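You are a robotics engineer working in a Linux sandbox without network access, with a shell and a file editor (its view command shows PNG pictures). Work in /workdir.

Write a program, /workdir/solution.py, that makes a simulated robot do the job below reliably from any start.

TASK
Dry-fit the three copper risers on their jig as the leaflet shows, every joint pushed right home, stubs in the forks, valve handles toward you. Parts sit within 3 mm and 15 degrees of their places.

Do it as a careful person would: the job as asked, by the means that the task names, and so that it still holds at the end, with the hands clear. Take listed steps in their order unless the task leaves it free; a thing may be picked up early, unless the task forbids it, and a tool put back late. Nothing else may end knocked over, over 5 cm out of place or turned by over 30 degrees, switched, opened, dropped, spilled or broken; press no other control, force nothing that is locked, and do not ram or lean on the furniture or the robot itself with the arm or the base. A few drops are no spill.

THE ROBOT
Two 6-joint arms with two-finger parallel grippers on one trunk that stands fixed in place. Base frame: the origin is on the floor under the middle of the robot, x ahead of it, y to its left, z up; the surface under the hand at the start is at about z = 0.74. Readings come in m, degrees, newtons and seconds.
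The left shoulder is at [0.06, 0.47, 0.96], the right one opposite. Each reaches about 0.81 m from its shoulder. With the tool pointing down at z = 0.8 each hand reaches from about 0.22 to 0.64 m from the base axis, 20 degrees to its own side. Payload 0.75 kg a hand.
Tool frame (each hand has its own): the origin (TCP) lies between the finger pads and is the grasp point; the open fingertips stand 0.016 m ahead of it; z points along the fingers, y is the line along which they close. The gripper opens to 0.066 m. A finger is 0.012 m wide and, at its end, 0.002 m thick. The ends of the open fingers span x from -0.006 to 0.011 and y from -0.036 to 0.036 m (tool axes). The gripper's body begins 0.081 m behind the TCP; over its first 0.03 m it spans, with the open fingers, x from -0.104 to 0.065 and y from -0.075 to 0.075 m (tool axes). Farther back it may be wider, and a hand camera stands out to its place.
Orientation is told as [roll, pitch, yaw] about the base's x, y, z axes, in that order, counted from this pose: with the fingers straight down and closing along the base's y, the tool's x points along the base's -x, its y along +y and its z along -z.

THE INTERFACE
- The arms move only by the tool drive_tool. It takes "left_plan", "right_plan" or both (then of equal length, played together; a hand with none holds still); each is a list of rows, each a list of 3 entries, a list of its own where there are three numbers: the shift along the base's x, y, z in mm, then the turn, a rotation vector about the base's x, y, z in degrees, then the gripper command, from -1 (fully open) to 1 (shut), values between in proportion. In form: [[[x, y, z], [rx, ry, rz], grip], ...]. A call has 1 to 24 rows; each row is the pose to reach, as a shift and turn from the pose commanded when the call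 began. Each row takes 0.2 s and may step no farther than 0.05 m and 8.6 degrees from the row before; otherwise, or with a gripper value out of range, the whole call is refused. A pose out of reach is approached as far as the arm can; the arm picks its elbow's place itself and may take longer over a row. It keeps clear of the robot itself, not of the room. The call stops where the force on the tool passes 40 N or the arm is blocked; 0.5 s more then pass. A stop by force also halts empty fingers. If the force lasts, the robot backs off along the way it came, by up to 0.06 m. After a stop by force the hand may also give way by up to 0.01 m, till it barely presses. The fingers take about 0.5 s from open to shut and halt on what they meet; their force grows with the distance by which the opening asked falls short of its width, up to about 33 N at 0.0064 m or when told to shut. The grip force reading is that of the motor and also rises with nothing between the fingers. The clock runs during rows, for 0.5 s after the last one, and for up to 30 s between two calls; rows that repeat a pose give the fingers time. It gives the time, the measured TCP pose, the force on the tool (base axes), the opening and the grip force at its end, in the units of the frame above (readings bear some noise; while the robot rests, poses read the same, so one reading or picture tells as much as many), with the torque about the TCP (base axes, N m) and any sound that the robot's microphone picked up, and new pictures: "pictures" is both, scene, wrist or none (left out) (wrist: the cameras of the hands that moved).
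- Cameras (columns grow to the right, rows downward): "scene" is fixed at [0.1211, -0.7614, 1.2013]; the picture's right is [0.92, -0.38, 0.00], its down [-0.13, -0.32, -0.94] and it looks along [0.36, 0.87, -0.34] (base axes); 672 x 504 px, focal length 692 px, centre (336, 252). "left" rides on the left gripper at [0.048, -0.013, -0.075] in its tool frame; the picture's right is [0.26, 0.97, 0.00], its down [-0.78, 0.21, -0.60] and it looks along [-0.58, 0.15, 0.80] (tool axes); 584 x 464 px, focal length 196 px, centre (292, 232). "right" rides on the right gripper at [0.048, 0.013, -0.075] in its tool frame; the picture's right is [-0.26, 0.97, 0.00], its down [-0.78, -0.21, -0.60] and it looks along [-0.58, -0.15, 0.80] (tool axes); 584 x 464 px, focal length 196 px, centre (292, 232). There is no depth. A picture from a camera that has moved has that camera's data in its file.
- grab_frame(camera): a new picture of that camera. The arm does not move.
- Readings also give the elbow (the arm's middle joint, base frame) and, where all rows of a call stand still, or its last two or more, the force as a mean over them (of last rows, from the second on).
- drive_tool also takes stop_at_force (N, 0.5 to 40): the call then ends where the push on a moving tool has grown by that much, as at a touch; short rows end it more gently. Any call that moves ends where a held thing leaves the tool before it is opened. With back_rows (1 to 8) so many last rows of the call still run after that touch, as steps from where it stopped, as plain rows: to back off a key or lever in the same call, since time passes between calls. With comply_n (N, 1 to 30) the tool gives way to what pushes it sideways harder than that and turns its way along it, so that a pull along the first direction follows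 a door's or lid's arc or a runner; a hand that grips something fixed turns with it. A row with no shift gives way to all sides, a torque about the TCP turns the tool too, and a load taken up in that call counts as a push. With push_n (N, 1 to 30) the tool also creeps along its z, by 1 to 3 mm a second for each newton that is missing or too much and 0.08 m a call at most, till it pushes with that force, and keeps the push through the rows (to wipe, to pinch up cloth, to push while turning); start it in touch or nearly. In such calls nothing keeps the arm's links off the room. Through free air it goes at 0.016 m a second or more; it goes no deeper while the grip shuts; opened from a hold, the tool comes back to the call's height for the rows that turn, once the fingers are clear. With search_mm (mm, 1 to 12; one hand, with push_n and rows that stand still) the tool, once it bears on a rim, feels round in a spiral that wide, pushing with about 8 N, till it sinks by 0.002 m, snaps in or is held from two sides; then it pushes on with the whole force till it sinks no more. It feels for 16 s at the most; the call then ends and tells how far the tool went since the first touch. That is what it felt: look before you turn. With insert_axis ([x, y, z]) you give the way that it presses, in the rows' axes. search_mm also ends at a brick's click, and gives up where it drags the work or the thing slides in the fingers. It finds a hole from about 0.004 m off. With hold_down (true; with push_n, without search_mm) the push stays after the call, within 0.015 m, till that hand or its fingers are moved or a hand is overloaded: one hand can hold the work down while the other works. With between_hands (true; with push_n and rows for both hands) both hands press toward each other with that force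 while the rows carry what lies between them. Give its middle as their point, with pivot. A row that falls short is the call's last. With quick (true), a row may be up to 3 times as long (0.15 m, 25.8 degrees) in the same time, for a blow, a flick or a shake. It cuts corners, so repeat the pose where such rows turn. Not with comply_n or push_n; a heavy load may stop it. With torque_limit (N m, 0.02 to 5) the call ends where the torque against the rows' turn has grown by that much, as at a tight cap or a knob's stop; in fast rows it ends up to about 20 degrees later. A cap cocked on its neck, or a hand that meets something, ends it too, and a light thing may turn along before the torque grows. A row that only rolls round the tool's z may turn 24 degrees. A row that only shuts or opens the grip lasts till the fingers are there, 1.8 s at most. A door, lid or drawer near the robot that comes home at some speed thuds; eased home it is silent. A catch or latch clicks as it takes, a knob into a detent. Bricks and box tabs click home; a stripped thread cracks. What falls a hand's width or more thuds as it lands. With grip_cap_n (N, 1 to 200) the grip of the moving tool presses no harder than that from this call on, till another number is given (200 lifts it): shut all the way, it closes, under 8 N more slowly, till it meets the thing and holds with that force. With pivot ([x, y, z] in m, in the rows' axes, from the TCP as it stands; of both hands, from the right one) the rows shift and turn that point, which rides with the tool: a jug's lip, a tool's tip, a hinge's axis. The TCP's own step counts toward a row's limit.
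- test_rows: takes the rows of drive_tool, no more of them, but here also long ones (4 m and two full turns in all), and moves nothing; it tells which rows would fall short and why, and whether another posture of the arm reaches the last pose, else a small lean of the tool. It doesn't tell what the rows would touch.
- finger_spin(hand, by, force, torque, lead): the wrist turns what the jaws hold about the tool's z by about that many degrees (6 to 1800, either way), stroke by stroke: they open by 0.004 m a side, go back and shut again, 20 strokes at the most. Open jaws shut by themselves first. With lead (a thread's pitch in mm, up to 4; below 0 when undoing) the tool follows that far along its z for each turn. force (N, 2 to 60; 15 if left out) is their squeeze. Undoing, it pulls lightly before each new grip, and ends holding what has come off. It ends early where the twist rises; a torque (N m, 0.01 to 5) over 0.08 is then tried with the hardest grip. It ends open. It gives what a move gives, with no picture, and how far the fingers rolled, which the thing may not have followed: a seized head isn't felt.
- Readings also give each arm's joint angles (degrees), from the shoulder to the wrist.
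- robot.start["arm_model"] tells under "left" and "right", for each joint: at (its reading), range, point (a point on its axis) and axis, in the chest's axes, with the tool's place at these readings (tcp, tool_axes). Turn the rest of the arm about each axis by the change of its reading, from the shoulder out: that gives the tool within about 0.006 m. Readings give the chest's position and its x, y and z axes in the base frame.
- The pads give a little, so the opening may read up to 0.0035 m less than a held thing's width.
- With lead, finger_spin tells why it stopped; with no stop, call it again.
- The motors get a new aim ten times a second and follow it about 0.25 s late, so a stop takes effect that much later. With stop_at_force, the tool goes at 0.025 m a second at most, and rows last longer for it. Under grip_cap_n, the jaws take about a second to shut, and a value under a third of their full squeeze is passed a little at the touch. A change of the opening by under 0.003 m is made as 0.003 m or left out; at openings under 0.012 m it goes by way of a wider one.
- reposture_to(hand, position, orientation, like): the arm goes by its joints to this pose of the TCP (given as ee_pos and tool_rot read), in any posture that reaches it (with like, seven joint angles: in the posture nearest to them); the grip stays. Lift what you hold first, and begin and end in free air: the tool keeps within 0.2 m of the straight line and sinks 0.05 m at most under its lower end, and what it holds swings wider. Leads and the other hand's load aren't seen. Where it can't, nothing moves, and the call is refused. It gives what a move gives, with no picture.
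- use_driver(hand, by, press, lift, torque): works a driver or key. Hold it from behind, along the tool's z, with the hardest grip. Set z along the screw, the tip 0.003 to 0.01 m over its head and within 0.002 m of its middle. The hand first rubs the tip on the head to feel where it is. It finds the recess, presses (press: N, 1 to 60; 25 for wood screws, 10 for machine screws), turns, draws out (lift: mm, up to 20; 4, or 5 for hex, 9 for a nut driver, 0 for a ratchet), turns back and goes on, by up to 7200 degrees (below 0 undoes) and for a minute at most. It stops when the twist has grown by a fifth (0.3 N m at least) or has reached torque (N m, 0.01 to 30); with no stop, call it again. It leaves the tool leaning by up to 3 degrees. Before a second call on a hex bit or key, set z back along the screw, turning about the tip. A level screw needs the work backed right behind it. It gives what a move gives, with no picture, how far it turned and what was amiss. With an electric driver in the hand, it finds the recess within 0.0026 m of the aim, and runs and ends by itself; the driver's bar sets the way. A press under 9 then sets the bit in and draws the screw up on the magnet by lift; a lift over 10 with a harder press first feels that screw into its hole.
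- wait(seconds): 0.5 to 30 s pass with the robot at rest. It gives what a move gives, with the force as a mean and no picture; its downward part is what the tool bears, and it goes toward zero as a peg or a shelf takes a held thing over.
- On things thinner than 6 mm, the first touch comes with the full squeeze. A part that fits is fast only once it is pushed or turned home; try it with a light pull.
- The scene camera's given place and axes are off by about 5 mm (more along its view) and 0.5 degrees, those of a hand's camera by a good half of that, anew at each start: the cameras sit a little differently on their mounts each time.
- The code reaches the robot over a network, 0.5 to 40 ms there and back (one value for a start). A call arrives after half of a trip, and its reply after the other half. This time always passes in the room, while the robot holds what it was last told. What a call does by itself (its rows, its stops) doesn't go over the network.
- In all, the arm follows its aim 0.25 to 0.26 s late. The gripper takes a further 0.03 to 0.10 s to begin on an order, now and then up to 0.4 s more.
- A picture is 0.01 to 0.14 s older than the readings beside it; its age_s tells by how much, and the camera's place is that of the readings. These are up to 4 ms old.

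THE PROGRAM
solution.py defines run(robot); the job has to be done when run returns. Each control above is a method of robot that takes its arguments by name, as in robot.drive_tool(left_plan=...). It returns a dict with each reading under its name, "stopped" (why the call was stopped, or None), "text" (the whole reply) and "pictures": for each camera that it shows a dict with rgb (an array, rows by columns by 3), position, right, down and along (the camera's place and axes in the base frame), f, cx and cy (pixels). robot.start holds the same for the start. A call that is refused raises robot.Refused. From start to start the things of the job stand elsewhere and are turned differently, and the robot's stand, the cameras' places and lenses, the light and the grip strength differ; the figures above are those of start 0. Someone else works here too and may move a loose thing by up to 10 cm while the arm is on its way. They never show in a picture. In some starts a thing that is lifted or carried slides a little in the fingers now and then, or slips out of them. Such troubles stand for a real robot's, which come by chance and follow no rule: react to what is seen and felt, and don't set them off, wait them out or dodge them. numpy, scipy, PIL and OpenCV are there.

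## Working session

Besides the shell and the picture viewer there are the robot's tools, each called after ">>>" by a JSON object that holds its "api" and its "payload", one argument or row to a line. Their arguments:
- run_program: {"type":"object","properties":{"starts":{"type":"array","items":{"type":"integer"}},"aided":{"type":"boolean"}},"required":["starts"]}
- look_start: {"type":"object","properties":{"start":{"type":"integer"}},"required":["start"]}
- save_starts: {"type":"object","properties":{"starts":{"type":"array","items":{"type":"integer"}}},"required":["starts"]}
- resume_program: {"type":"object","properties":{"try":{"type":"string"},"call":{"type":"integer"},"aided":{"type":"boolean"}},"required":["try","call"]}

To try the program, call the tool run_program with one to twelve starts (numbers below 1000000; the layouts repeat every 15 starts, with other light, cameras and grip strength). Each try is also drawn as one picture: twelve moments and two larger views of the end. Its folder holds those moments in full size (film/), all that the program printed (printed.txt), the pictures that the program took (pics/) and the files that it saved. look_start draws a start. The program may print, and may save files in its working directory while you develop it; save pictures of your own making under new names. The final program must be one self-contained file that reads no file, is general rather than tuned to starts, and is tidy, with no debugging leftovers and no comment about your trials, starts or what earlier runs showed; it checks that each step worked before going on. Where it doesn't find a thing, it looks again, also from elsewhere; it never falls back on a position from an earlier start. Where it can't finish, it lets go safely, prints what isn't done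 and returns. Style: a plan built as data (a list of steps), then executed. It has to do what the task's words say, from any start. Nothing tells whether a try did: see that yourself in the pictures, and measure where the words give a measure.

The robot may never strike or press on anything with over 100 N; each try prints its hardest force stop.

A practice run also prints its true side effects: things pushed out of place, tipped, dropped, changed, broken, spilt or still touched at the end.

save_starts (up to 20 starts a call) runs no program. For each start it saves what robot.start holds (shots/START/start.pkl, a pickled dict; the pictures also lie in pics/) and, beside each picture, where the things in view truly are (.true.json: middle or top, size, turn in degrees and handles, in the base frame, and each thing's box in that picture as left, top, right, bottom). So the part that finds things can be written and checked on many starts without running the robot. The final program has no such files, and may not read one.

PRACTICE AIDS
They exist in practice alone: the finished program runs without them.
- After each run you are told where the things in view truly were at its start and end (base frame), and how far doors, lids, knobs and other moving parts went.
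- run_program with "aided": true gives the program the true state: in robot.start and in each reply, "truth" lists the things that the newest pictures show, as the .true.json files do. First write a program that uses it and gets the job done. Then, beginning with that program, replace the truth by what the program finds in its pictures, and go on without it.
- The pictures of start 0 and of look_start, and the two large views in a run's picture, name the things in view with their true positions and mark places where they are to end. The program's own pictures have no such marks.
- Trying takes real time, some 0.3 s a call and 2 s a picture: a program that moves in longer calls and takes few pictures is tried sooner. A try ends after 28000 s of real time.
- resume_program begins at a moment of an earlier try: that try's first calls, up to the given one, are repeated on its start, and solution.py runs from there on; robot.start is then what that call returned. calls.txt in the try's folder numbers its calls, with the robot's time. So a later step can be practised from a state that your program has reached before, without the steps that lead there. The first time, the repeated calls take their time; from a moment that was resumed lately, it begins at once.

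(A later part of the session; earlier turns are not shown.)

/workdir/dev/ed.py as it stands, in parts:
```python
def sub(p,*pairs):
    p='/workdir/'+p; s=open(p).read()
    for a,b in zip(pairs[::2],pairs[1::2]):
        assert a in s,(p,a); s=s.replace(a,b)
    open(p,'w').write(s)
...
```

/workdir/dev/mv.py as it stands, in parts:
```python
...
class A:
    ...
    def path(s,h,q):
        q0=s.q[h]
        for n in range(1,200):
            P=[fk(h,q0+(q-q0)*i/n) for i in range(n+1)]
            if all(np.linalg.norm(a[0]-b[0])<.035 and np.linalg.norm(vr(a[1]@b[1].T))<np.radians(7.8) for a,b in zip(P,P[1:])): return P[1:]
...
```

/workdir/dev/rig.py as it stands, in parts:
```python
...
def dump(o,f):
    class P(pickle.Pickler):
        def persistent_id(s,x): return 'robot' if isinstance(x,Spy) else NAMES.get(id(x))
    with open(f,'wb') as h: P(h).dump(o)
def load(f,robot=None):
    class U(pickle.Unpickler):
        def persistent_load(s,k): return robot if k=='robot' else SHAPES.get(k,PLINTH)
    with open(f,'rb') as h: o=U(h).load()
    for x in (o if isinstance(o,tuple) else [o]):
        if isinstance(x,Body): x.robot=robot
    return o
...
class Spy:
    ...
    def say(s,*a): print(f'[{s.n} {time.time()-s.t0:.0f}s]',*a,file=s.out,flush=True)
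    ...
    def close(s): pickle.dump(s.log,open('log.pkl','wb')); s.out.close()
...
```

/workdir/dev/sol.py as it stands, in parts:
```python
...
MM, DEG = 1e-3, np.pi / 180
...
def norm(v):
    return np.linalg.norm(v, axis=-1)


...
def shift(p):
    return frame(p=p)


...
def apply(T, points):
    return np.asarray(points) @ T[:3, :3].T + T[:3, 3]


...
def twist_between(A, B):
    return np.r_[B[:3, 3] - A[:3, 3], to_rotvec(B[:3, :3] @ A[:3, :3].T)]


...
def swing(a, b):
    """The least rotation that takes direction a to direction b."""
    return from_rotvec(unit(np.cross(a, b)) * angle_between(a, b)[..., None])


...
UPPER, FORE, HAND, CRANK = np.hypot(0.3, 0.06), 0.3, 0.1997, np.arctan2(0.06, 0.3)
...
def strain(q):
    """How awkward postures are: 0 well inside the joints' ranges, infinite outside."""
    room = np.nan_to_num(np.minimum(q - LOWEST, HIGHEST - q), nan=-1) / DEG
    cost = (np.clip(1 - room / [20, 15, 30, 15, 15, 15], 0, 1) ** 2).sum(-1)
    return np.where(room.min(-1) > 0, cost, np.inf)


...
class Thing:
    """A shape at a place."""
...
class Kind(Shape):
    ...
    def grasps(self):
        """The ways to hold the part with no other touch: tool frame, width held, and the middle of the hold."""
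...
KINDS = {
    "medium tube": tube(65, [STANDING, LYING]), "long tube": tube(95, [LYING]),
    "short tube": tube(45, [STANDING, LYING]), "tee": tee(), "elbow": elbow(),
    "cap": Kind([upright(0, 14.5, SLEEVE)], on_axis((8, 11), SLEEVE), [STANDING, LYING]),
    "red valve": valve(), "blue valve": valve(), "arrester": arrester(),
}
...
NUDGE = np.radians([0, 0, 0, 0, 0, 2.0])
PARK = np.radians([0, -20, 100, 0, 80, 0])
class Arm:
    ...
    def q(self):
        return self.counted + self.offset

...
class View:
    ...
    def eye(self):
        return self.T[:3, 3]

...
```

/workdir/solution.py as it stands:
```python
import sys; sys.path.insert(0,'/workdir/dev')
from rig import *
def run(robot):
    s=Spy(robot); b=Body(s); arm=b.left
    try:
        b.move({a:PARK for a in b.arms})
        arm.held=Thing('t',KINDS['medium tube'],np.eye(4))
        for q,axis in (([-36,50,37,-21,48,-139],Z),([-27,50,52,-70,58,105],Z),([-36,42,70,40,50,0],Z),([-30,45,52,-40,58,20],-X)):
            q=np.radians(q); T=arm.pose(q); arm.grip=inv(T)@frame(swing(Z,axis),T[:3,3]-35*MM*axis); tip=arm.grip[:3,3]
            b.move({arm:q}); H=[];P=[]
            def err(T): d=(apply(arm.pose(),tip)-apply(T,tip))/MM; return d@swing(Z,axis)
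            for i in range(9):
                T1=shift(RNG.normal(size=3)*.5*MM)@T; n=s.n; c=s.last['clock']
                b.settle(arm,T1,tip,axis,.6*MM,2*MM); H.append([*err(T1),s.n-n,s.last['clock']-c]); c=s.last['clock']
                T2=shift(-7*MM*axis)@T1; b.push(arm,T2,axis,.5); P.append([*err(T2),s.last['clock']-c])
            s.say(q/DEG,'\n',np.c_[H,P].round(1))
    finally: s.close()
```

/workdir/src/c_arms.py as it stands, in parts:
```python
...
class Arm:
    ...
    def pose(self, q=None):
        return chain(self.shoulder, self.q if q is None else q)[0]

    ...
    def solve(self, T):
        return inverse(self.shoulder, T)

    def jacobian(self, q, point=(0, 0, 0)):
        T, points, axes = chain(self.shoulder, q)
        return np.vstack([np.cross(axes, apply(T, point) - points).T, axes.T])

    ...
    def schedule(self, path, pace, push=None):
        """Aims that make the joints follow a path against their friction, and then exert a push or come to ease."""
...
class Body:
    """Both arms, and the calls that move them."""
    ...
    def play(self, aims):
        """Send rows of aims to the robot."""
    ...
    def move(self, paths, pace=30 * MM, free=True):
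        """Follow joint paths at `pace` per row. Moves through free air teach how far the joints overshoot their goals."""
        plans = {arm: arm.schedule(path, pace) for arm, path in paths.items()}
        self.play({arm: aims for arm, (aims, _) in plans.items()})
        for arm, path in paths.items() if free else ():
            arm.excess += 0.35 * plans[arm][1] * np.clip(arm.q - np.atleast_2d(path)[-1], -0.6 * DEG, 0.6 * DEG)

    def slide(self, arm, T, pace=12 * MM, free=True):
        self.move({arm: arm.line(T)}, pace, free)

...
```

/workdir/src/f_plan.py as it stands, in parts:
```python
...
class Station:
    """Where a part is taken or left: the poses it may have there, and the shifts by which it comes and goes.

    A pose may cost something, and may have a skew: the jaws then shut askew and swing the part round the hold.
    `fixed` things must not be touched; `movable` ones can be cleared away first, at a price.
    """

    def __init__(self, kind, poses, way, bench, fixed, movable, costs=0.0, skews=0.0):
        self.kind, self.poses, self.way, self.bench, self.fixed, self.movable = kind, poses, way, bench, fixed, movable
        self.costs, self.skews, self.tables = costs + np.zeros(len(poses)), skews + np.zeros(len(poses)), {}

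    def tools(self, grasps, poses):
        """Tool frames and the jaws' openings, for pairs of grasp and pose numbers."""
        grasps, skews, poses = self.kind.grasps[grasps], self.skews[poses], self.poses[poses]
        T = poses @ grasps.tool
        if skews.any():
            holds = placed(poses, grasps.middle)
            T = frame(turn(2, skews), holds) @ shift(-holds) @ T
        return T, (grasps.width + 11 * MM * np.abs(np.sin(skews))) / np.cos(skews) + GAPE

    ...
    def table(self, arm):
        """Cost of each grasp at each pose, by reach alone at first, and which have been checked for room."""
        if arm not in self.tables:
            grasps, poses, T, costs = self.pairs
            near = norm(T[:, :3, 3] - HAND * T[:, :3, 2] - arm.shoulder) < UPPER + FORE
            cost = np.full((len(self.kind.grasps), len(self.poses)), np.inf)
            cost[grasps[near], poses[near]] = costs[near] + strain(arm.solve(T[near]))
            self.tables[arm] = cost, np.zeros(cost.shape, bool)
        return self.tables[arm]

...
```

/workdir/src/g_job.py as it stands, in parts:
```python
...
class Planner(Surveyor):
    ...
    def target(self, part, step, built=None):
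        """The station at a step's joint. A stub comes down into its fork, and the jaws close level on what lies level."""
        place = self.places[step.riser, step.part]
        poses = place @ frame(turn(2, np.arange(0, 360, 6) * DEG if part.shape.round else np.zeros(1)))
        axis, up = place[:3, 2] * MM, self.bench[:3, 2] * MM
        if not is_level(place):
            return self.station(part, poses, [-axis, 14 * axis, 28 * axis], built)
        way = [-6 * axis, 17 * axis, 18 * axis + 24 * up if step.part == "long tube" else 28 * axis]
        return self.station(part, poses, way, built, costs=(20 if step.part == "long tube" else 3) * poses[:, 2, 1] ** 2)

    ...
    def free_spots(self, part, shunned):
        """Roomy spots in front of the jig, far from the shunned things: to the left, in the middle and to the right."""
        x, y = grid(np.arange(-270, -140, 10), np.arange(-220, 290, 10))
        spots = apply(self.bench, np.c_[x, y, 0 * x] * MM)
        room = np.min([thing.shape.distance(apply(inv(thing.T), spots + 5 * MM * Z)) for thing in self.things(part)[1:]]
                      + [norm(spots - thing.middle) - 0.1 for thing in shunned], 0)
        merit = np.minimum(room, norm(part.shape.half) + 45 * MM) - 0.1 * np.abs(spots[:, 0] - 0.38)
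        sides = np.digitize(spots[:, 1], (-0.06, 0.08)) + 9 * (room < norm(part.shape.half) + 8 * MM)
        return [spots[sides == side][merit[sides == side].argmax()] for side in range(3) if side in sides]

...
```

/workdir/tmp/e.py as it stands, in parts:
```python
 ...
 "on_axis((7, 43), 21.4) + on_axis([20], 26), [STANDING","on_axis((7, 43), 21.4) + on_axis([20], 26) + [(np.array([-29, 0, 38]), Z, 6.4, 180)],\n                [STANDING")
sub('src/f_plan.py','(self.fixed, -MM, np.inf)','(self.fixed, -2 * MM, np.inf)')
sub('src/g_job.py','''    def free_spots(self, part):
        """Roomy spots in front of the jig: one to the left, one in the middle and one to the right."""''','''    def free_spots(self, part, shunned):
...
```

```bash
cd /workdir; cat src/h_work.py; cat dev/trial.py dev/rig.py dev/ghost.py dev/ed.py tmp/p2.py
```

```text
# ---------------------------------------------------------------- handling parts

class Lost(Trouble):
    """A part is not where the map has it."""

    def __init__(self, part):
        super().__init__(f"a {part.name} is not where it was")
        self.part = part


class Handler(Planner):
    """Takes loose parts and sets them down."""

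    def sights(self, arm, part):
        """Correct a resting part's place by a look from close by. Tells whether it is there."""
        view = self.look(arm)
        share = fit([view], opaque(self.things()), {part: on_bench(part, 3)}, shaky=(0.01, 0.01))[part]
        mat = view.tones[view.covered([part]) * view.unscreened > 0, 1] < -0.15
        return share > 0.35 and mat.mean() < 0.25

    def approach(self, arm, visit):
        self.park(self.other(arm))
        self.set_jaws(arm, visit.opening)
        self.go(arm, arm.solve(visit.tool @ shift(-BACK_OFF * Z)))

    def grip(self, arm, part, grasp, tool):
        """Shut the jaws on a part and check its width."""
        self.slide(arm, tool)
        self.settle(arm, tool, np.zeros(3), tool[:3, 2], 1.2 * MM, 1.5 * MM)
        self.set_jaws(arm, 0)
        if not -4.5 * MM < arm.width - part.shape.grasps.width[grasp] < 2.5 * MM:
            self.let_go(arm, part.shape.grasps.width[grasp])
            raise Lost(part)
        arm.held, arm.grasp, arm.grip, arm.bias = part, grasp, inv(part.shape.grasps.tool[grasp]), np.eye(4)

    def let_go(self, arm, width=0):
        arm.held = None
        self.set_jaws(arm, min(max(arm.width + 2 * MM, width) + GAPE, OPEN))
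        self.slide(arm, arm.pose() @ shift(-BACK_OFF * Z))

    def take(self, part, move):
        arm, visit = move.arm, move.visits[0]
        part.T = visit.pose
        self.approach(arm, visit)
        if not self.sights(arm, part):
            raise Lost(part)
        self.grip(arm, part, move.grasp, part.T @ inv(visit.pose) @ visit.tool)
        self.slide(arm, shift(visit.way[-1]) @ arm.pose())

    def in_grip(self, arm, doubt):
        """The spread of a held part."""
        tool = arm.pose()
        return spread(tool[:3, :3], np.multiply((2, 1, 2), doubt), np.multiply((2, 3, 2), doubt), tool[:3, 3] - arm.held.T[:3, 3])

    def set_down(self, arm, visit):
        part = arm.held
        self.go(arm, arm.solve(shift(visit.way[-1]) @ visit.pose @ inv(arm.grip)))
        fit([self.look(arm)], [], {part: self.in_grip(arm, 1)}, shaky=(0.01, 0.01))
        arm.grip = inv(arm.pose()) @ part.T
        tool = visit.pose @ inv(arm.grip)
        tool = shift(max(MM - lowest((inv(self.bench) @ tool)[None], visit.opening)[0], 0) * Z) @ tool
        self.slide(arm, shift(4 * MM * Z) @ tool)
        self.slide(arm, tool, 4 * MM, free=False)
        part.T = visit.pose
        self.let_go(arm)

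    def unblocked(self, part, move):
        """The part and its move, or those of a part that has to be moved out of the way first."""
        chosen = [part]
        while blockers := [thing for visit in move.visits for thing in visit.blockers if thing not in chosen]:
            clearing = self.staging(blockers[0], self.last_use(blockers[0]), shunned=chosen)
            if not clearing:
                break
            part, move = blockers[0], clearing
            chosen.append(part)
        return part, move

    def carry(self, part, move):
        self.take(part, move)
        self.set_down(move.arm, move.visits[1])

    def fetch(self, step):
        """Get a part for a step into a hand, held as the joint needs it. Gives the hand's move."""
        for _ in range(8):
            wanted, move, direct = self.next_move(step)
            part, move = self.unblocked(wanted, move)
            if direct and part is wanted:
                self.take(part, move)
                return move
            self.carry(part, move)
        raise Trouble(f"the {step.part} does not come to hand")

    def make_room(self):
        """Move the parts that the risers would shut in to where they stay in reach."""
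        for wanted in [part for part in self.loose if self.crowds_jig(part)]:
            while self.crowds_jig(wanted) and self.shut_in(wanted) and (move := self.staging(wanted, self.last_use(wanted))):
                self.carry(*self.unblocked(wanted, move))


# ---------------------------------------------------------------- making joints

GAP = 2.5 * MM
FORK = 48 * MM
STIR = (0.5, 0.7, 0.7, 0.7, 0.5)
SPIRAL = (*np.linspace(0.5, 2.2, 13), 1.6, 0.8)


def apart(T, seat):
    """How far a part's end is out from its seat, and how far aside."""
    x, y, z = (inv(seat) @ T)[:3, 3]
    return z, np.hypot(x, y)


class Fitter(Handler):
    """Joins a held part to its riser under the other hand's camera."""

    def watch(self, arm, step, visit, spent=()):
        """Bring the other camera to where it sees the joint from the side, across the holder's line of sight."""
        observer, part, seat = self.other(arm), arm.held, visit.pose
        tool, probes = seat @ inv(arm.grip), apply(seat, np.vstack([ring(9 * MM, z * MM) for z in (6, 24)]))
        stops = [arm.things(arm.solve(T)) for T in (shift(visit.way[1]) @ tool, tool, tool @ shift(-BACK_OFF * Z))]
        sights = unit(np.array([apply(tool, EYE), *spent]) - probes.mean(0))
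        self.go(observer, *viewpoints(
            observer, probes, self.things() + sum(stops, arm.things()) + [Thing(part.name, part.shape, seat)],
            opaque(self.things(part, self.mounted[step.riser, step.base])) + stops[0],
            lambda way: 4 * (way @ seat[:3, 2] - 0.15) ** 2 + 4 * ((way @ sights.T) ** 2).sum(1), (0.09, 0.3)))

    def on_riser(self, key, pushed=False):
        """Put a mounted part at its place, to be fitted from there. Gives its spread."""
        part = self.mounted[key]
        part.T = self.places[key]
        if key[1] == "flange":
            return spread(np.eye(3), 0.3, 0.2)
        spin = 0.1 if part.shape.spins_freely(part.T) else 4
        return spread(np.eye(3), (3.5 if pushed else 1.5, 1.5, 1), (2, 3, spin), part.middle - part.T[:3, 3])

    def measure(self, arm, step, pose, doubt):
        """Fit the held part and the one that takes it in both cameras. Gives the seat, as the holding arm counts it."""
        part, base = arm.held, self.mounted[step.riser, step.base]
        views = [self.look(arm), self.look(self.other(arm))]
        believed, loose = views[0].T, {base: self.on_riser((step.riser, step.base), is_level(pose)), part: self.in_grip(arm, doubt)}
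        views[0].T, part.T = inv(arm.bias) @ believed, inv(arm.bias) @ part.T
        shares = fit(views, opaque(self.things()), loose, [thing for thing in self.landmarks if thing is not base])
        arm.bias = believed @ inv(views[0].T)
        part.T = arm.bias @ part.T
        arm.grip = inv(arm.pose()) @ part.T
        if min(shares.values()) < 0.3:
            return None
        mouth, axis = apply(base.T @ outlet(step.base, step.part), SOCKET * MM * Z), pose[:3, 2]
        if step.part == "long tube":
            fork = apply(self.places[step.riser, "flange"], -FORK * X)
            axis = unit(unit((fork - mouth) * (1, 1, 0)) + 2 * DEG * Z)
        elif step.part == "cap":
            axis = base.T[:3, 2]
        return arm.bias @ frame(swing(pose[:3, 2], axis) @ pose[:3, :3], mouth - SOCKET * MM * axis)

    def hover(self, arm, seat, out, lift=0):
        T = shift(lift * Z) @ seat @ shift(out * Z) @ inv(arm.grip)
        self.settle(arm, T, arm.grip[:3, 3], seat[:3, 2], 0.45 * MM, 1.2 * MM)

    def advance(self, arm, seat, start, out, force, radii=()):
        """Push the held part straight on from the tool frame `start` till it is so far out. Tells how far out it is."""
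        self.push(arm, shift((out - apart(start @ arm.grip, seat)[0]) * seat[:3, 2]) @ start, force, radii)
        return apart(arm.held.T, seat)[0]

    def peck(self, arm, seat, start):
        """Try the part in the mouth. Tells whether it seems to have gone in."""
        mouth = SOCKET * MM
        if is_level(seat):
            return self.advance(arm, seat, start, mouth - 5 * MM, 0.5) < mouth - 2 * MM
        out = self.advance(arm, seat, start, mouth - 2.5 * MM, 1)
        if out > mouth - 2 * MM:
            out = self.advance(arm, seat, start, out - MM, 2.5, SPIRAL)
        return out < mouth - 2 * MM

    def press_home(self, arm, seat, start):
        """Push an entered part to the bottom of its socket, then hold it at ease where it belongs."""
        if is_level(seat):
            self.advance(arm, seat, start, -2 * MM, 2)
            self.advance(arm, seat, start, -4 * MM, 4, STIR)
            out = -0.5 * MM
        else:
            if self.advance(arm, seat, start, MM, 2, STIR) < 6 * MM:
                self.advance(arm, seat, start, -0.5 * MM, 5, STIR)
            out = apart(arm.held.T, seat)[0]
        self.slide(arm, seat @ shift(out * Z) @ inv(arm.grip), 4 * MM, free=False)

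    def join(self, arm, step, visit):
        """Measure and act by turns till the held part is home."""
        rest = start = None
        spent, doubt, misses = [], 1.5, 0
        self.watch(arm, step, visit)
        for _ in range(16):
            seat = self.measure(arm, step, visit.pose, doubt)
            if seat is None:
                doubt, misses = 3, misses + 2
            else:
                (out, aside), doubt = apart(arm.held.T, seat), 1
                if out < 1.5 * MM and aside < 2.5 * MM:
                    return
                if out < (SOCKET - 2) * MM and aside < 2 * MM:
                    self.press_home(arm, seat if rest is None else rest, arm.pose() if start is None else start)
                elif out < (SOCKET + 1) * MM:
                    self.slide(arm, shift((SOCKET * MM + 2 * GAP - out) * seat[:3, 2]) @ arm.pose(), 4 * MM, free=False)
                    misses += 1
                elif aside > 2 * MM or out > SOCKET * MM + 3 * GAP:
                    if step.part == "long tube" and aside > 10 * MM:
                        self.hover(arm, seat, SOCKET * MM + 2 * GAP, 17 * MM)
                    self.hover(arm, seat, SOCKET * MM + GAP)
                    doubt = 0.5
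                else:
                    self.hover(arm, seat, SOCKET * MM + GAP)
                    rest, start = seat, arm.pose()
                    if self.peck(arm, seat, start) and not is_level(seat):
                        self.press_home(arm, seat, start)
            if misses > 1:
                spent, misses = spent + [self.other(arm).camera()[:3, 3]], 0
                self.watch(arm, step, visit, spent)
        raise Trouble(f"the {step.part} does not go home on the {step.riser} riser")

    def gauge(self, keys, views):
        """Fit mounted parts in views. Tells the share of each that was found."""
        loose = {self.mounted[key]: self.on_riser(key) for key in keys}
        shares = fit(views, opaque(self.things()), loose, [thing for thing in self.landmarks if thing not in loose])
        return {key: shares[self.mounted[key]] for key in keys}

    def mount(self, step):
        move = self.fetch(step)
        arm, visit, part = move.arm, move.visits[1], move.arm.held
        self.go(arm, arm.solve(shift(visit.way[-1]) @ visit.pose @ inv(arm.grip)))
        self.join(arm, step, visit)
        self.loose.remove(part)
        self.mounted[step.riser, step.part] = part
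        self.let_go(arm)
        self.gauge([(step.riser, step.base), (step.riser, step.part)], [self.look(arm), self.look(self.other(arm))])
        self.park(self.other(arm))


class Job(Fitter):
    pass
from rig import *
import glob
TN={'medium cut':'medium tube','long cut':'long tube','short cut':'short tube','tee':'tee','elbow':'elbow','end cap':'cap','red-':'red valve','blue-':'blue valve','arrester':'arrester'}
def kind_of(t): return next((v for k,v in TN.items() if k in t['name']),t['name'])
def fact(t): c=np.array(t['centre'])*1e3; return f"{kind_of(t)[:4]}({c[0]:.0f},{c[1]:.0f},{c[2]:.0f} t{t['tilt']} y{t['yaw']:.0f})"
def facts(j,riser):
    p=j.places[riser,'flange'][:3,3]
    return ' '.join(fact(t) for t in sorted(j.robot.seen,key=lambda t:t['centre'][2]) if abs(t['centre'][1]-p[1])<.025 and abs(t['centre'][0]-p[0]+.05)<.09 and t['centre'][2]>.785)
def near(j,p):
    T=[t for t in j.robot.seen if kind_of(t)==p.name]
    return fact(min(T,key=lambda t:norm(np.array(t['centre'])-p.middle))) if T else ''
def off(j,key):
    p=j.mounted[key]; P=j.places[key]; d=(p.middle-apply(P,p.shape.middle))/MM; w=twist_between(P,p.T)[3:]/DEG
    return f"{key[1][:4]}[{d[0]:.1f} {d[1]:.1f} {d[2]:.1f}|{w[0]:.0f} {w[1]:.0f} {w[2]:.0f}]"
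def wrap(name,before=None,after=None):
    f=getattr(Job,name)
    def g(j,*a,**k):
        if before: before(j,*a,**k)
        r=f(j,*a,**k)
        if after: after(j,r,*a,**k)
        return r
    setattr(Job,name,g)
LAST={}
_fit=sol.fit
def fit(views,things,loose,*a,**k):
    r=_fit(views,things,loose,*a,**k); LAST.update(views=views,things=list(things)+[t for t in loose if t not in things],shares=r); return r
sol.fit=fit
def snap(j,tag,P,size=150):
    V=LAST['views']; sheet([crop(v,LAST['things'],P,size,3) for v in V[:4]],min(len(V),4),f'{j.robot.n:04d}_{tag}.jpg')
def sh(): return ' '.join(f'{x:.2f}' for x in LAST['shares'].values())
def m_after(j,seat,arm,step,pose,doubt):
    part=arm.held; b=(apply(arm.bias,part.T[:3,3])-part.T[:3,3])/MM
    x=None if seat is None else (inv(frame(swing(Z,seat[:3,2]),seat[:3,3]))@part.T)
    G=part.shape.grasps.tool[arm.grasp]; s=twist_between(inv(G),arm.grip)
    j.robot.say('  meas',None if x is None else f'{(x[:3,3]/MM).round(1)} tilt {angle_between(x[:3,2],Z)/DEG:.0f}',sh(),'bias',b.round(1),'slip',(s[:3]/MM).round(1),(s[3:]/DEG).round(),off(j,(step.riser,step.base)),facts(j,step.riser))
    T=part.T; part.T=inv(arm.bias)@T; snap(j,'m',pose[:3,3]); part.T=T
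wrap('measure',after=m_after)
wrap('advance',after=lambda j,r,arm,seat,start,out,force,radii=():j.robot.say(f'     push to {out/MM:.1f} {force}N -> {r/MM:.1f} aside {apart(arm.held.T,seat)[1]/MM:.1f}',j.robot.last[arm.name+'_wrist_force']))
wrap('hover',after=lambda j,r,arm,seat,out,lift=0:j.robot.say('     hover',(np.array(apart(arm.held.T,shift(lift*Z)@seat))/MM).round(1)))
wrap('take',before=lambda j,part,m:j.robot.say('take',told(j,part,m)),after=lambda j,r,part,m:j.robot.say('  width',m.arm.width))
def s_before(j,arm,part): LAST['was']=part.T
def s_after(j,r,arm,part):
    d=twist_between(LAST['was'],part.T); j.robot.say('  sight',r,sh(),(d[:3]/MM).round(1),(d[3:]/DEG).round(),(part.middle/MM).round(1),near(j,part)); snap(j,'s',part.middle,200)
wrap('sights',s_before,s_after)
wrap('set_down',after=lambda j,r,arm,v:j.robot.say('  set down',sh()))
def w_after(j,r,arm,step,visit,spent=()):
    w=j.other(arm).camera()[:3,3]-visit.pose[:3,3]; w0=apply(visit.tool,EYE)-visit.pose[:3,3]
    j.robot.say(f'  watch d{norm(w)/MM:.0f} axis{angle_between(w,visit.pose[:3,2])/DEG:.0f} own{angle_between(w,w0)/DEG:.0f}')
wrap('watch',after=w_after)
def g_after(j,r,keys,views):
    j.robot.say('  gauge',' '.join(f'{off(j,k)}{r[k]:.2f}' for k in keys),facts(j,keys[-1][0])); snap(j,'g',j.mounted[keys[-1]].middle,220)
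wrap('gauge',after=g_after)
def checkpoint(j,tag): dump(j,f'cp{j.robot.n:04d}.pkl'); j.robot.say('==',tag,f'clock {j.robot.last["clock"]:.0f} cpu {time.process_time():.0f}')
wrap('mount',after=lambda j,r,step:checkpoint(j,f'{step.riser} {step.part}'))
wrap('survey',after=lambda j,r:checkpoint(j,f'survey jig {j.jig.T[:3,3]/MM} missing {j.missing()}'))
def trial(robot,body,cp=None):
    s=Spy(robot)
    if cp: j=load(cp,s); s.n=int(cp[-8:-4])
    else: j=Job(s)
    try: body(j)
    except Exception: s.say(traceback.format_exc()); checkpoint(j,'crash')
    finally: s.close()
import pickle,sys,time,traceback,os
import numpy as np, cv2
import sol
from sol import *
np.set_printoptions(suppress=True,linewidth=220,precision=2)
SHAPES={**KINDS,**{k:v for k,v in vars(sol).items() if isinstance(v,Shape)},**{f'n{i}':v for i,v in enumerate(NEIGHBOURS)},'f0':FINGERS[0],'f1':FINGERS[1]}
NAMES={id(v):k for k,v in SHAPES.items()}
def dump(o,f):
    class P(pickle.Pickler):
        def persistent_id(s,x): return 'robot' if isinstance(x,Spy) else NAMES.get(id(x))
    with open(f,'wb') as h: P(h).dump(o)
def load(f,robot=None):
    class U(pickle.Unpickler):
        def persistent_load(s,k): return robot if k=='robot' else SHAPES.get(k,PLINTH)
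    with open(f,'rb') as h: o=U(h).load()
    for x in (o if isinstance(o,tuple) else [o]):
        if isinstance(x,Body): x.robot=robot
    return o
def _state(v): return {k:x for k,x in v.__dict__.items() if k not in('tones','unscreened')}
Thing.landmark=property(lambda t:t.name in('jig','flange'),lambda t,v:None)
View.__getstate__=_state
class Spy:
    "logs every call"
    def __init__(s,robot):
        s.robot=robot; s.Refused=robot.Refused; s.start=robot.start; s.t0=time.time()
        s.n=0; s.last=s.start; s.seen=s.start.get('truth',[]); s.out=open('exp.txt','w'); s.log=[]
    def __getattr__(s,name):
        def call(**k):
            r=getattr(s.robot,name)(**k); s.n+=1; s.seen=r.get('truth') or s.seen
            s.log.append((name,k,{a:b for a,b in r.items() if a!='pictures'}))
            if 'left_ee_pos' in r: s.last=r
            snd=[l for l in r['text'].split('\n') if any(w in l for w in ('sound','click','thud','heard','stopped','reach','left the'))]
            if snd: s.say('   !!',snd)
            return r
        return call
    def say(s,*a): print(f'[{s.n} {time.time()-s.t0:.0f}s]',*a,file=s.out,flush=True)
    def truth(s,name,p):
        T=[t for t in s.seen if name in t['name']]
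        if not T: return None
        t=min(T,key=lambda t:np.linalg.norm(np.array(t['centre'])-p)); return t['centre'],t['tilt'],t['yaw']
    def save(s,o,name): dump(o,f'{name}.pkl'); s.say('checkpoint',name)
    def close(s): pickle.dump(s.log,open('log.pkl','wb')); s.out.close()
def draw(v,things,scale=2,col=(0,255,255)):
    im=cv2.resize(v.rgb[...,::-1],None,fx=scale,fy=scale,interpolation=cv2.INTER_CUBIC)
    for t in things:
        e=(t.landmark or isinstance(t.shape,Kind)) and v.edges(t,things,1,1.5*MM)
        if e:
            for u in ((v.pixels(e[0])+.5)*scale).astype(int): im[u[1],u[0]]=col
    return im
def crop(v,things,P,size=130,scale=4):
    u=np.clip(v.pixels(P).astype(int)-size//2,0,[584-size,464-size])*scale
    return draw(v,things,scale)[u[1]:u[1]+size*scale,u[0]:u[0]+size*scale]
def sheet(ims,cols,out='/workdir/tmp/m.png',scale=1):
    ims=list(ims)
    while len(ims)%cols: ims.append(np.zeros_like(ims[0]))
    cv2.imwrite(out,cv2.resize(np.vstack([np.hstack(ims[i:i+cols]) for i in range(0,len(ims),cols)]),None,fx=scale,fy=scale,interpolation=cv2.INTER_AREA))
def full(v,things,scale=1.3):
    im=cv2.resize(v.rgb[...,::-1],None,fx=scale,fy=scale,interpolation=cv2.INTER_CUBIC)
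    for t in things:
        e=(t.landmark or isinstance(t.shape,Kind)) and v.edges(t,things,1,2.5*MM)
        if e:
            for u in ((v.pixels(e[0])+.5)*scale).astype(int): im[u[1]:u[1]+2,u[0]:u[0]+2]=(255,255,0) if t.landmark else (255,0,255)
    return im
def rel(j,p): return (apply(inv(j.jig.T),p)/MM).round().astype(int).tolist()
def tool(T):
    z=T[:3,2]; az=np.arctan2(z[1],z[0]); tilt=np.arccos(-z[2]); R=leaning(az,tilt,0).T@T[:3,:3]
    return f"az{az/DEG:.0f}/t{tilt/DEG:.0f}/r{np.arctan2(R[1,0],R[0,0])/DEG:.0f}"
def told(j,part,m):
    g=part.shape.grasps[m.grasp]; v=m.visits[-1]
    return f"{part.name}@{rel(j,part.middle)[:2]} {m.arm.name[0].upper()} c{m.cost:.1f} hold{(g.middle/MM).round().astype(int).tolist()} d{norm(g.middle-g.tool[:3,3])/MM:.0f} "+' > '.join(tool(v.tool) for v in m.visits)+(f' STAGE{rel(j,apply(v.pose,part.shape.middle))}' if len(v.way)==2 else '')+''.join(f' BLOCK {b.name}' for v in m.visits for b in v.blockers)
from rig import *
def worldn(n):
    "a planner with the parts found in layout n"
    j0,V,P,T=load(f'/workdir/tmp/sv{n}.pkl'); w=load(f'/workdir/tmp/w{n}.pkl')
    j=Job.__new__(Job); j.arms=w.arms; j.left,j.right=w.arms; j.mounted={}; j.places={}; j.furnish(w.jig.T,P); j.loose=w.parts
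    for a in j.arms: a.bias=np.eye(4); a.grasp=None
    if n==1:
        k=KINDS['blue valve']; j.loose.append(Thing('blue valve',k,j.bench@frame(turn(2,1.),(-.264,.27,0))@k.rests[0]))
    return j
def ghostly(j):
    j.rows=0
    def move(paths,pace=30*MM,free=True):
        for a,p in paths.items():
            j.rows+=len(a.schedule(np.atleast_2d(p),pace)[0])+2.5
            a.counted=np.atleast_2d(p)[-1]-a.offset; a.aim=a.counted-a.sag(a.counted)
            if a.held: a.held.T=a.pose()@a.grip
    def jaws(a,o): a.opening=o; a.width=o if o else j.w-.002
    grip=j.grip
    def g(arm,part,grasp,tool): j.w=part.shape.grasps.width[grasp]; grip(arm,part,grasp,tool); part.T=arm.pose()@arm.grip
    def join(arm,step,visit):
        t=time.process_time(); j.watch(arm,step,visit); o=j.other(arm); w=o.camera()[:3,3]-visit.pose[:3,3]; w0=arm.camera()[:3,3]-visit.pose[:3,3]
        print(f'      watch d{norm(w)/MM:.0f} axis{angle_between(w,visit.pose[:3,2])/DEG:.0f} own{angle_between(w,w0)/DEG:.0f} {time.process_time()-t:.1f}s')
        j.slide(arm,shift(visit.way[1])@visit.tool); j.slide(arm,visit.tool)
    j.move=move; j.set_jaws=jaws; j.look=lambda a:None; j.sights=lambda *a:True; j.grip=g; j.join=join; j.gauge=lambda *a:None
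    sol.fit=lambda *a,**k:None
    take=j.take
    def tk(part,m): print('    take',told(j,part,m),flush=True); take(part,m)
    j.take=tk
def sub(p,*pairs):
    p='/workdir/'+p; s=open(p).read()
    for a,b in zip(pairs[::2],pairs[1::2]):
        assert a in s,(p,a); s=s.replace(a,b)
    open(p,'w').write(s)
def between(p,a,b,new):
    p='/workdir/'+p; s=open(p).read(); i=s.index(a); k=s.index(b,i) if b else len(s)
    open(p,'w').write(s[:i]+new+s[k:])
import sys; sys.path.insert(0,'/workdir/dev')
from ghost import *
for n in map(int,sys.argv[1:]):
    j=worldn(n); ghostly(j); print('LAYOUT',n,j.jig.T[:2,3]); t0=t=time.process_time()
    j.make_room(); print(f'  room {time.process_time()-t:.1f}s')
    for step in PLAN:
        for k in range(3):
            t=time.process_time()
            try: j.mount(step); print('  ',step.riser,step.part,f'{time.process_time()-t:.1f}s',flush=True); break
            except Trouble as e:
                print('  TROUBLE',step,e,traceback.format_exc().count('\n'),[f.name for f in traceback.extract_tb(e.__traceback__)],flush=True)
                for a in j.arms:
                    if a.held: a.held.T=j.bench@shift((-.2,0,0))@a.held.shape.rests[0]; a.held=None
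                    a.counted=PARK-a.offset
    print('DONE',n,f'cpu {time.process_time()-t0:.0f} sim {j.rows*.2:.0f}')
```

View /workdir/start0/pics/000_scene.png

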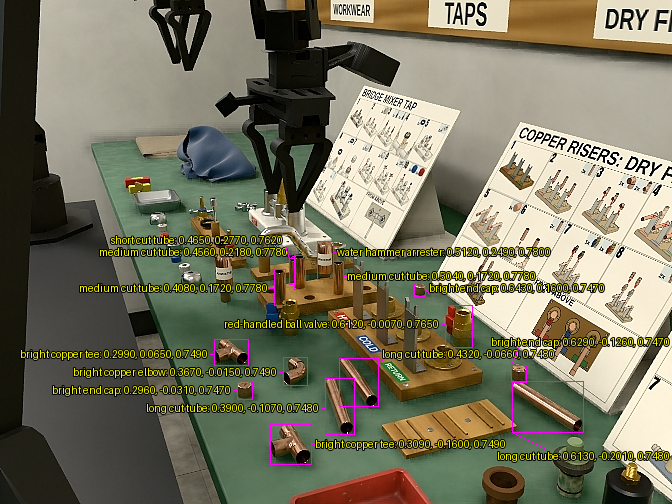

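```bash
cd /workdir; ls runs | tail -15; cat runs/031*/exp.txt; cat build.py
```

```text
026_start7
027_start10
027_start11
027_start12
027_start13
027_start14
027_start6
027_start8
027_start9
028_start13
028_start3
028_start8
029_start13
030_start13
031_start13
[39 70s] [ -36.   50.   37.  -21.   48. -139.] 
 [[-1.1  1.1 -1.1  4.   7.7  0.7 -0.4  0.2  2.1]
 [-0.7 -0.5 -1.3  4.   9.9  1.1  0.2 -0.8  2.1]
 [-1.6  0.5 -4.7  4.   9.5  0.2  0.3 -2.8  1.9]
 [ 0.7 -0.4  4.5  4.   7.8  1.3  0.5 -3.3  2.6]
 [-0.  -0.5 -1.4  1.   2.7  0.4 -0.3 -2.5  2.1]
 [ 0.3 -0.2  0.4  2.   4.1 -1.   0.  -3.9  2.3]
 [ 0.9  0.3  2.9  4.   8.8 -1.5  0.6 -7.   2.5]
 [ 0.2 -0.2 -1.5  2.   4.2  1.1 -0.4  2.2  2.1]
 [ 0.2 -0.5  0.9  2.   4.9  2.  -0.2  0.4  2.3]]
[68 126s] [-27.  50.  52. -70.  58. 105.] 
 [[ 0.4  0.1  0.5  1.   2.1  0.9 -0.2 -1.5  2.3]
 [-0.6 -0.2 -0.4  4.   9.3  0.9 -0.1  2.6  2.1]
 [-0.   0.  -1.   3.   6.3  0.6 -0.1 -0.4  2.1]
 [ 0.2 -0.2  1.4  2.   4.1 -0.2  0.2 -2.   2.3]
 [ 0.1  0.  -0.9  1.   2.9 -1.5  0.5 -3.6  2.1]
 [-0.5 -0.   0.4  2.   4.9  0.3  0.5 -2.7  2.3]
 [ 0.4  0.4 -1.9  1.   2.7  0.7 -0.2  0.1  2.1]
 [ 0.4 -0.1  0.6  1.   2.7  0.  -0.2 -1.3  2.3]
 [-0.4  0.2  0.9  3.   5.6  0.7 -0.2 -1.9  2.3]]
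[100 181s] [-36.  42.  70.  40.  50.   0.] 
 [[ 0.4 -0.1 -0.1  2.   2.9 -1.3  1.4 -0.2  2.2]
 [-0.1  0.9 -1.1  4.   7.4 -0.8  1.1 -2.4  2.1]
 [-0.4 -0.3  1.2  2.   4.   0.9  0.1  0.3  2.4]
 [-0.1  0.4  0.6  2.   4.  -0.6  0.5 -1.5  2.3]
 [-0.2  0.  -1.8  2.   4.   0.6 -0.8  0.8  2.1]
 [ 0.2  0.3  0.2  2.   4.   0.4 -0.9  1.4  2.3]
 [ 0.2 -0.2  1.7  2.   4.1  0.8 -0.1 -0.3  2.3]
 [-0.   0.   0.6  2.   3.8  0.4 -1.   0.5  2.4]
 [-0.2  0.7 -1.5  4.   6.6  0.  -0.6  1.1  2.1]]
[140 239s] [-30.  45.  52. -40.  58.  20.] 
 [[ 2.8 -0.7 -1.2  4.   8.1 -1.6 -0.4 -0.2  2.4]
 [ 0.5 -0.3 -0.5  4.   8.3 -2.3 -0.5  0.2  2.3]
 [-0.1  0.2 -0.1  2.   4.6 -2.7 -0.1 -0.1  2.3]
 [-0.3 -1.3 -1.5  4.   8.3 -1.3  2.6 -2.8  1.9]
 [-0.4  0.2  0.6  2.   4.  -3.8  3.1 -1.2  2.1]
 [ 0.1  0.2 -0.2  2.   4.7 -1.   1.  -1.3  2.3]
 [ 1.5  0.1  0.5  4.   8.4 -1.1  2.7 -1.4  2.3]
 [ 6.1 -1.1 -3.1  4.   8.3 -6.8  0.3  0.8  2.3]
 [-0.3  1.1 -2.   4.   8.5 -5.8  0.3  1.5  2.1]]
import glob,sys
s=''.join(open(f).read() for f in sorted(glob.glob('/workdir/src/[a-z]_*.py')))
open('/workdir/dev/sol.py','w').write(s)
if 'final' in sys.argv: open('/workdir/solution.py','w').write(s)
```

```bash
cd /workdir; cat > tmp/e2.py <<'EOF'
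import sys; sys.path.insert(0,'/workdir/dev')
from ed import *
sub('src/f_plan.py',
'''    `fixed` things must not be touched; `movable` ones can be cleared away first, at a price.
    """

    def __init__(self, kind, poses, way, bench, fixed, movable, costs=0.0, skews=0.0):
        self.kind, self.poses, self.way, self.bench, self.fixed, self.movable = kind, poses, way, bench, fixed, movable
''','''    `fixed` things must not be touched; `movable` ones can be cleared away first, at a price.
    `care` prices a stretched arm, which moves less exactly.
    """

    def __init__(self, kind, poses, way, bench, fixed, movable, costs=0.0, skews=0.0, care=0):
        self.kind, self.poses, self.way, self.bench, self.fixed, self.movable = kind, poses, way, bench, fixed, movable
        self.care = care
''',
'''            cost[grasps[near], poses[near]] = costs[near] + strain(arm.solve(T[near]))
''','''            q = arm.solve(T[near])
            cost[grasps[near], poses[near]] = costs[near] + strain(q) + self.care * (25 * DEG / (q[:, 2] - CRANK)) ** 2
''')
sub('src/g_job.py','28 * axis], built)','28 * axis], built, care=4)','* poses[:, 2, 1] ** 2)','* poses[:, 2, 1] ** 2, care=4)',
'''+ [norm(spots - thing.middle) - 0.1 for thing in shunned], 0)''','''+ [norm(spots - thing.middle) - 0.1 for thing in shunned] + [(x + 330) * MM], 0)''')
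sub('dev/ghost.py',"for a in j.arms: a.bias=np.eye(4); a.grasp=None","for a in j.arms: a.bias=np.eye(4); a.grasp=None; a.excess=np.zeros(6); a.__dict__.pop('friction',None)",
"        j.slide(arm,shift(visit.way[1])@visit.tool); j.slide(arm,visit.tool)","        j.slide(arm,shift(visit.way[1])@visit.tool); j.slide(arm,visit.tool); j.posts.append((step,arm.name,arm.q,arm.grip,visit.pose)); print('      q',(arm.q/DEG).round())",
"    j.rows=0","    j.rows=0; j.posts=[]")
sub('tmp/p2.py',"    print('DONE'","    pickle.dump(j.posts,open(f'/workdir/tmp/posts{n}.pkl','wb')); print('DONE'")
EOF
python3 tmp/e2.py && python3 build.py && export OMP_NUM_THREADS=1 && (timeout 550 python3 tmp/p2.py 0 > tmp/g0.txt 2>&1 & timeout 550 python3 tmp/p2.py 5 > tmp/g5.txt 2>&1; wait); grep -v watch tmp/g0.txt | cut -c1-150; grep -E " q |TROUBLE|DONE" tmp/g5.txt
```

```text
LAYOUT 0 [0.55 0.  ]
    take red valve@[68, -7] R c8.2 hold[0, 0, 43] d12 az46/t41/r179 > az75/t40/r-180 STAGE[-240, 170, 7]
  room 31.0s
    take medium tube@[-137, 173] L c6.4 hold[0, 0, 52] d8 az40/t50/r0 > az-90/t50/r-0
      q [-32.  62.  46. -54.  54.  84.]
   cold medium tube 15.3s
    take medium tube@[-41, 172] L c3.7 hold[0, 0, 45] d2 az10/t50/r-0 > az-84/t50/r-0
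      q [-26.  52.  70. -63.  47.  99.]
   hot medium tube 7.4s
    take medium tube@[-88, 219] L c2.9 hold[0, 0, 45] d2 az142/t0/r142 > az-139/t0/r-139 STAGE[-180, 50, 14]
    take medium tube@[-180, 50] R c2.7 hold[0, 0, 31] d8 az80/t60/r0 > az78/t60/r0
      q [  26.   52.   78.   87.   43. -118.]
   return medium tube 8.5s
    take tee@[-247, 65] L c5.5 hold[0, 0, 44] d12 az106/t20/r180 > az-90/t70/r-0
      q [-29.  59.  57. -83.  56. 108.]
   cold tee 5.0s
    take tee@[-237, -161] R c6.6 hold[0, 0, 6] d12 az-88/t30/r-180 > az90/t60/r0 STAGE[-240, 60, 7]
    take tee@[-240, 60] L c5.1 hold[0, 0, 44] d12 az-90/t40/r-0 > az-90/t40/r-0
      q [-27.  48.  59. -42.  59.  81.]
   hot tee 3.4s
    take elbow@[-178, -14] R c7.2 hold[0, 0, 7] d12 az-160/t9/r-175 > az90/t80/r0
      q [  21.   61.   68.   95.   68. -128.]
   return elbow 2.9s
    take long tube@[-112, -66] R c6.0 hold[0, 0, 61] d12 az86/t29/r-180 > az10/t30/r-168
      q [  56.   48.   59.  -27.   53. -111.]
   cold long tube 2.6s
    take long tube@[-156, -108] R c6.3 hold[0, 0, 47] d12 az79/t9/r180 > az0/t10/r-180 STAGE[-170, 10, -10]
    take long tube@[-170, 10] L c5.4 hold[0, 0, 54] d12 az0/t20/r-180 > az-0/t20/r180
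      q [-48.  41.  70.  17.  57. 124.]
   hot long tube 6.1s
    take long tube@[69, -202] R c6.6 hold[0, 0, 54] d12 az52/t14/r133 > az31/t11/r-149
      q [  44.   42.   64.   -3.   62. -134.]
   return long tube 2.0s
    take cap@[-249, -31] L c4.5 hold[0, 0, 11] d12 az-110/t50/r-0 > az-7/t40/r170
      q [-61.  42.  75.  46.  47.  89.]
   cold cap 2.4s
    take cap@[99, 160] L c5.5 hold[0, 0, 11] d12 az-30/t30/r0 > az0/t60/r180
      q [-63.  37.  99.  85.  50.  53.]
   hot cap 3.4s
    take cap@[85, -126] R c4.6 hold[0, 0, 11] d12 az70/t50/r-0 > az7/t40/r-171
      q [ 57.  31.  95. -53.  38. -82.]
   return cap 3.7s
    take short tube@[-78, 280] L c3.6 hold[0, 0, 25] d12 az61/t39/r1 > az-42/t40/r-0
      q [-44.  45.  62.   2.  33.  -4.]
   cold short tube 4.0s
    take short tube@[-193, 337] L c3.5 hold[0, 0, 39] d2 az30/t40/r-1 > az-42/t40/r-0
      q [-37.  35.  79.  -7.  26.  10.]
   hot short tube 3.0s
    take blue valve@[-153, 111] L c4.0 hold[0, 0, 20] d2 az-14/t20/r1 > az55/t20/r0 STAGE[-170, 80, 6]
    take blue valve@[-170, 80] L c3.7 hold[0, 0, 20] d2 az25/t50/r-0 > az-15/t50/r-0
      q [-51.  46.  60.  46.  39. -64.]
   cold blue valve 3.2s
    take red valve@[-240, 170] L c4.7 hold[0, 0, 20] d2 az-75/t30/r-0 > az-15/t30/r-0
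      q [-43.  40.  62.  17.  51. -35.]
  TROUBLE Step(part='red valve', riser='hot', base='short tube') the right arm finds no clear way 13 ['<module>', 'mount', 'park', 'go']
  TROUBLE Step(part='red valve', riser='hot', base='short tube') no red valve is to be found 12 ['<module>', 'mount', 'fetch', 'next_move']
  TROUBLE Step(part='red valve', riser='hot', base='short tube') no red valve is to be found 12 ['<module>', 'mount', 'fetch', 'next_move']
    take arrester@[-203, 255] L c2.7 hold[0, 0, 33] d2 az70/t60/r0 > az-24/t60/r-0
      q [-50.  38.  71.  61.  26. -72.]
   cold arrester 1.5s
    take arrester@[-34, 248] L c3.5 hold[0, 0, 42] d8 az60/t50/r1 > az-54/t50/r-0
      q [-33.  27.  83. -37.  27.  47.]
   hot arrester 5.4s
DONE 0 cpu 124 sim 875
      q [ -27.   63.   42.  -46.   41. -115.]
      q [-17.  58.  59. -73.  47. 101.]
      q [  27.   67.   47.   89.   36. -104.]
  TROUBLE Step(part='tee', riser='cold', base='medium tube') the right arm finds no clear way 24 ['<module>', 'mount', 'fetch', 'carry', 'tk', 'take', 'approach', 'go']
      q [-33.  53.  55. -23.  24.  29.]
  TROUBLE Step(part='tee', riser='hot', base='medium tube') the tee does not come to hand 9 ['<module>', 'mount', 'fetch']
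  TROUBLE Step(part='tee', riser='hot', base='medium tube') the tee does not come to hand 9 ['<module>', 'mount', 'fetch']
  TROUBLE Step(part='tee', riser='hot', base='medium tube') the tee does not come to hand 9 ['<module>', 'mount', 'fetch']
      q [ 26.  69.  53. 119.  53. 137.]
      q [-44.  53.  50.  21.  53. 124.]
```

```bash
cd /workdir; cat > solution.py <<'EOF'
import sys; sys.path.insert(0,'/workdir/dev')
from rig import *
def trim(self,start,T,point,axis,slack,sets,turn_w=1.):
    across = np.eye(3) - np.outer(axis, axis)
    W = block_diag(across / (0.25 * MM) + np.outer(axis, axis) / slack, turn_w*(across+.2*np.outer(axis,axis)) / DEG)
    options = []
    for moving in sets:
        q, use = start.copy(), np.array(moving + (True,) * 3,bool)
        for _ in range(3):
            A = self.pose(q)
            miss = W @ np.r_[apply(T, point) - apply(A, point), twist_between(A, T)[3:]]
            J = (W @ self.jacobian(q, point))[:, use]
            damping = 1 / (8 * DEG) ** 2
            step = np.linalg.solve(J.T @ J + damping * np.eye(use.sum()), J.T @ miss + damping * (start - q)[use])
            q[use] += step
        options.append((((miss - J @ step) ** 2).sum() + np.dot(moving, (1, 1, 2.5)), q))
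    return min(options, key=lambda option: option[0])[1]
ALL=list(itertools.product((0,1),repeat=3))
VAR={'trim':(ALL,1,0),'trim+n':(ALL,1,1),'line':([(1,1,1)],1,0),'line+n':([(1,1,1)],1,1),'waist':([(1,0,0)],.5,0),'waist+n':([(1,0,0)],.5,1)}
def run(robot):
    s=Spy(robot); b=Body(s); arm=b.left
    level=int(os.getcwd().split('start')[-1])==13
    try:
        b.move({a:PARK for a in b.arms})
        P=pickle.load(open('/workdir/tmp/posts0.pkl','rb'))
        for step,name,q,grip,seat in [P[i] for i in ((7,9) if level else (4,12))]:
            arm.held=Thing('t',KINDS['medium tube'],np.eye(4)); arm.grip=grip; tip=grip[:3,3]; axis=seat[:3,2]
            T=shift((-.03,.0,.12))@arm.pose(q); b.move({arm:arm.solve(T)}); s.say(step,(arm.q/DEG).round())
            def err(T): d=(apply(arm.pose(),tip)-apply(T,tip))/MM; return d@swing(Z,axis)
            for v,(sets,w,nudge) in VAR.items():
                b.move({arm:arm.solve(shift(20*MM*axis)@T)}); b.slide(arm,shift(4*MM*axis)@T); b.slide(arm,shift(4*MM*axis)@T); H=[];E=[]; c=s.last['clock']
                for i in range(12):
                    T1=shift(4*MM*axis)@T; T2=shift(-3*MM*axis)@T
                    b.move({arm:trim(arm,arm.q,T1,tip,axis,1*MM,sets,w)},4*MM); H.append(err(T1))
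                    end=trim(arm,arm.q,T2,tip,axis,.5*MM,sets,w)
                    aims=arm.schedule([end],2.5*MM,(0*axis,tip))[0]
                    if nudge: aims+=np.outer((-1)**np.arange(len(aims)),NUDGE); aims=np.vstack([aims,aims[-1]-(-1)**(len(aims)-1)*NUDGE])
                    b.play({arm:aims}); E.append([*err(T2),norm(twist_between(arm.pose(),T2)[3:])/DEG])
                H,E=np.array(H),np.array(E)
                s.say(f'{v:8s} hover',H.mean(0).round(1),H.std(0).round(1),'end',E.mean(0).round(1),E.std(0).round(1),'rms',np.sqrt((E[:,:2]**2).sum(1).mean()).round(2),'in',(norm(E[:,:2])<.65).sum(),f"{(s.last['clock']-c)/12:.1f}s")
    finally: s.close()
EOF
```

```text
(no output)
```

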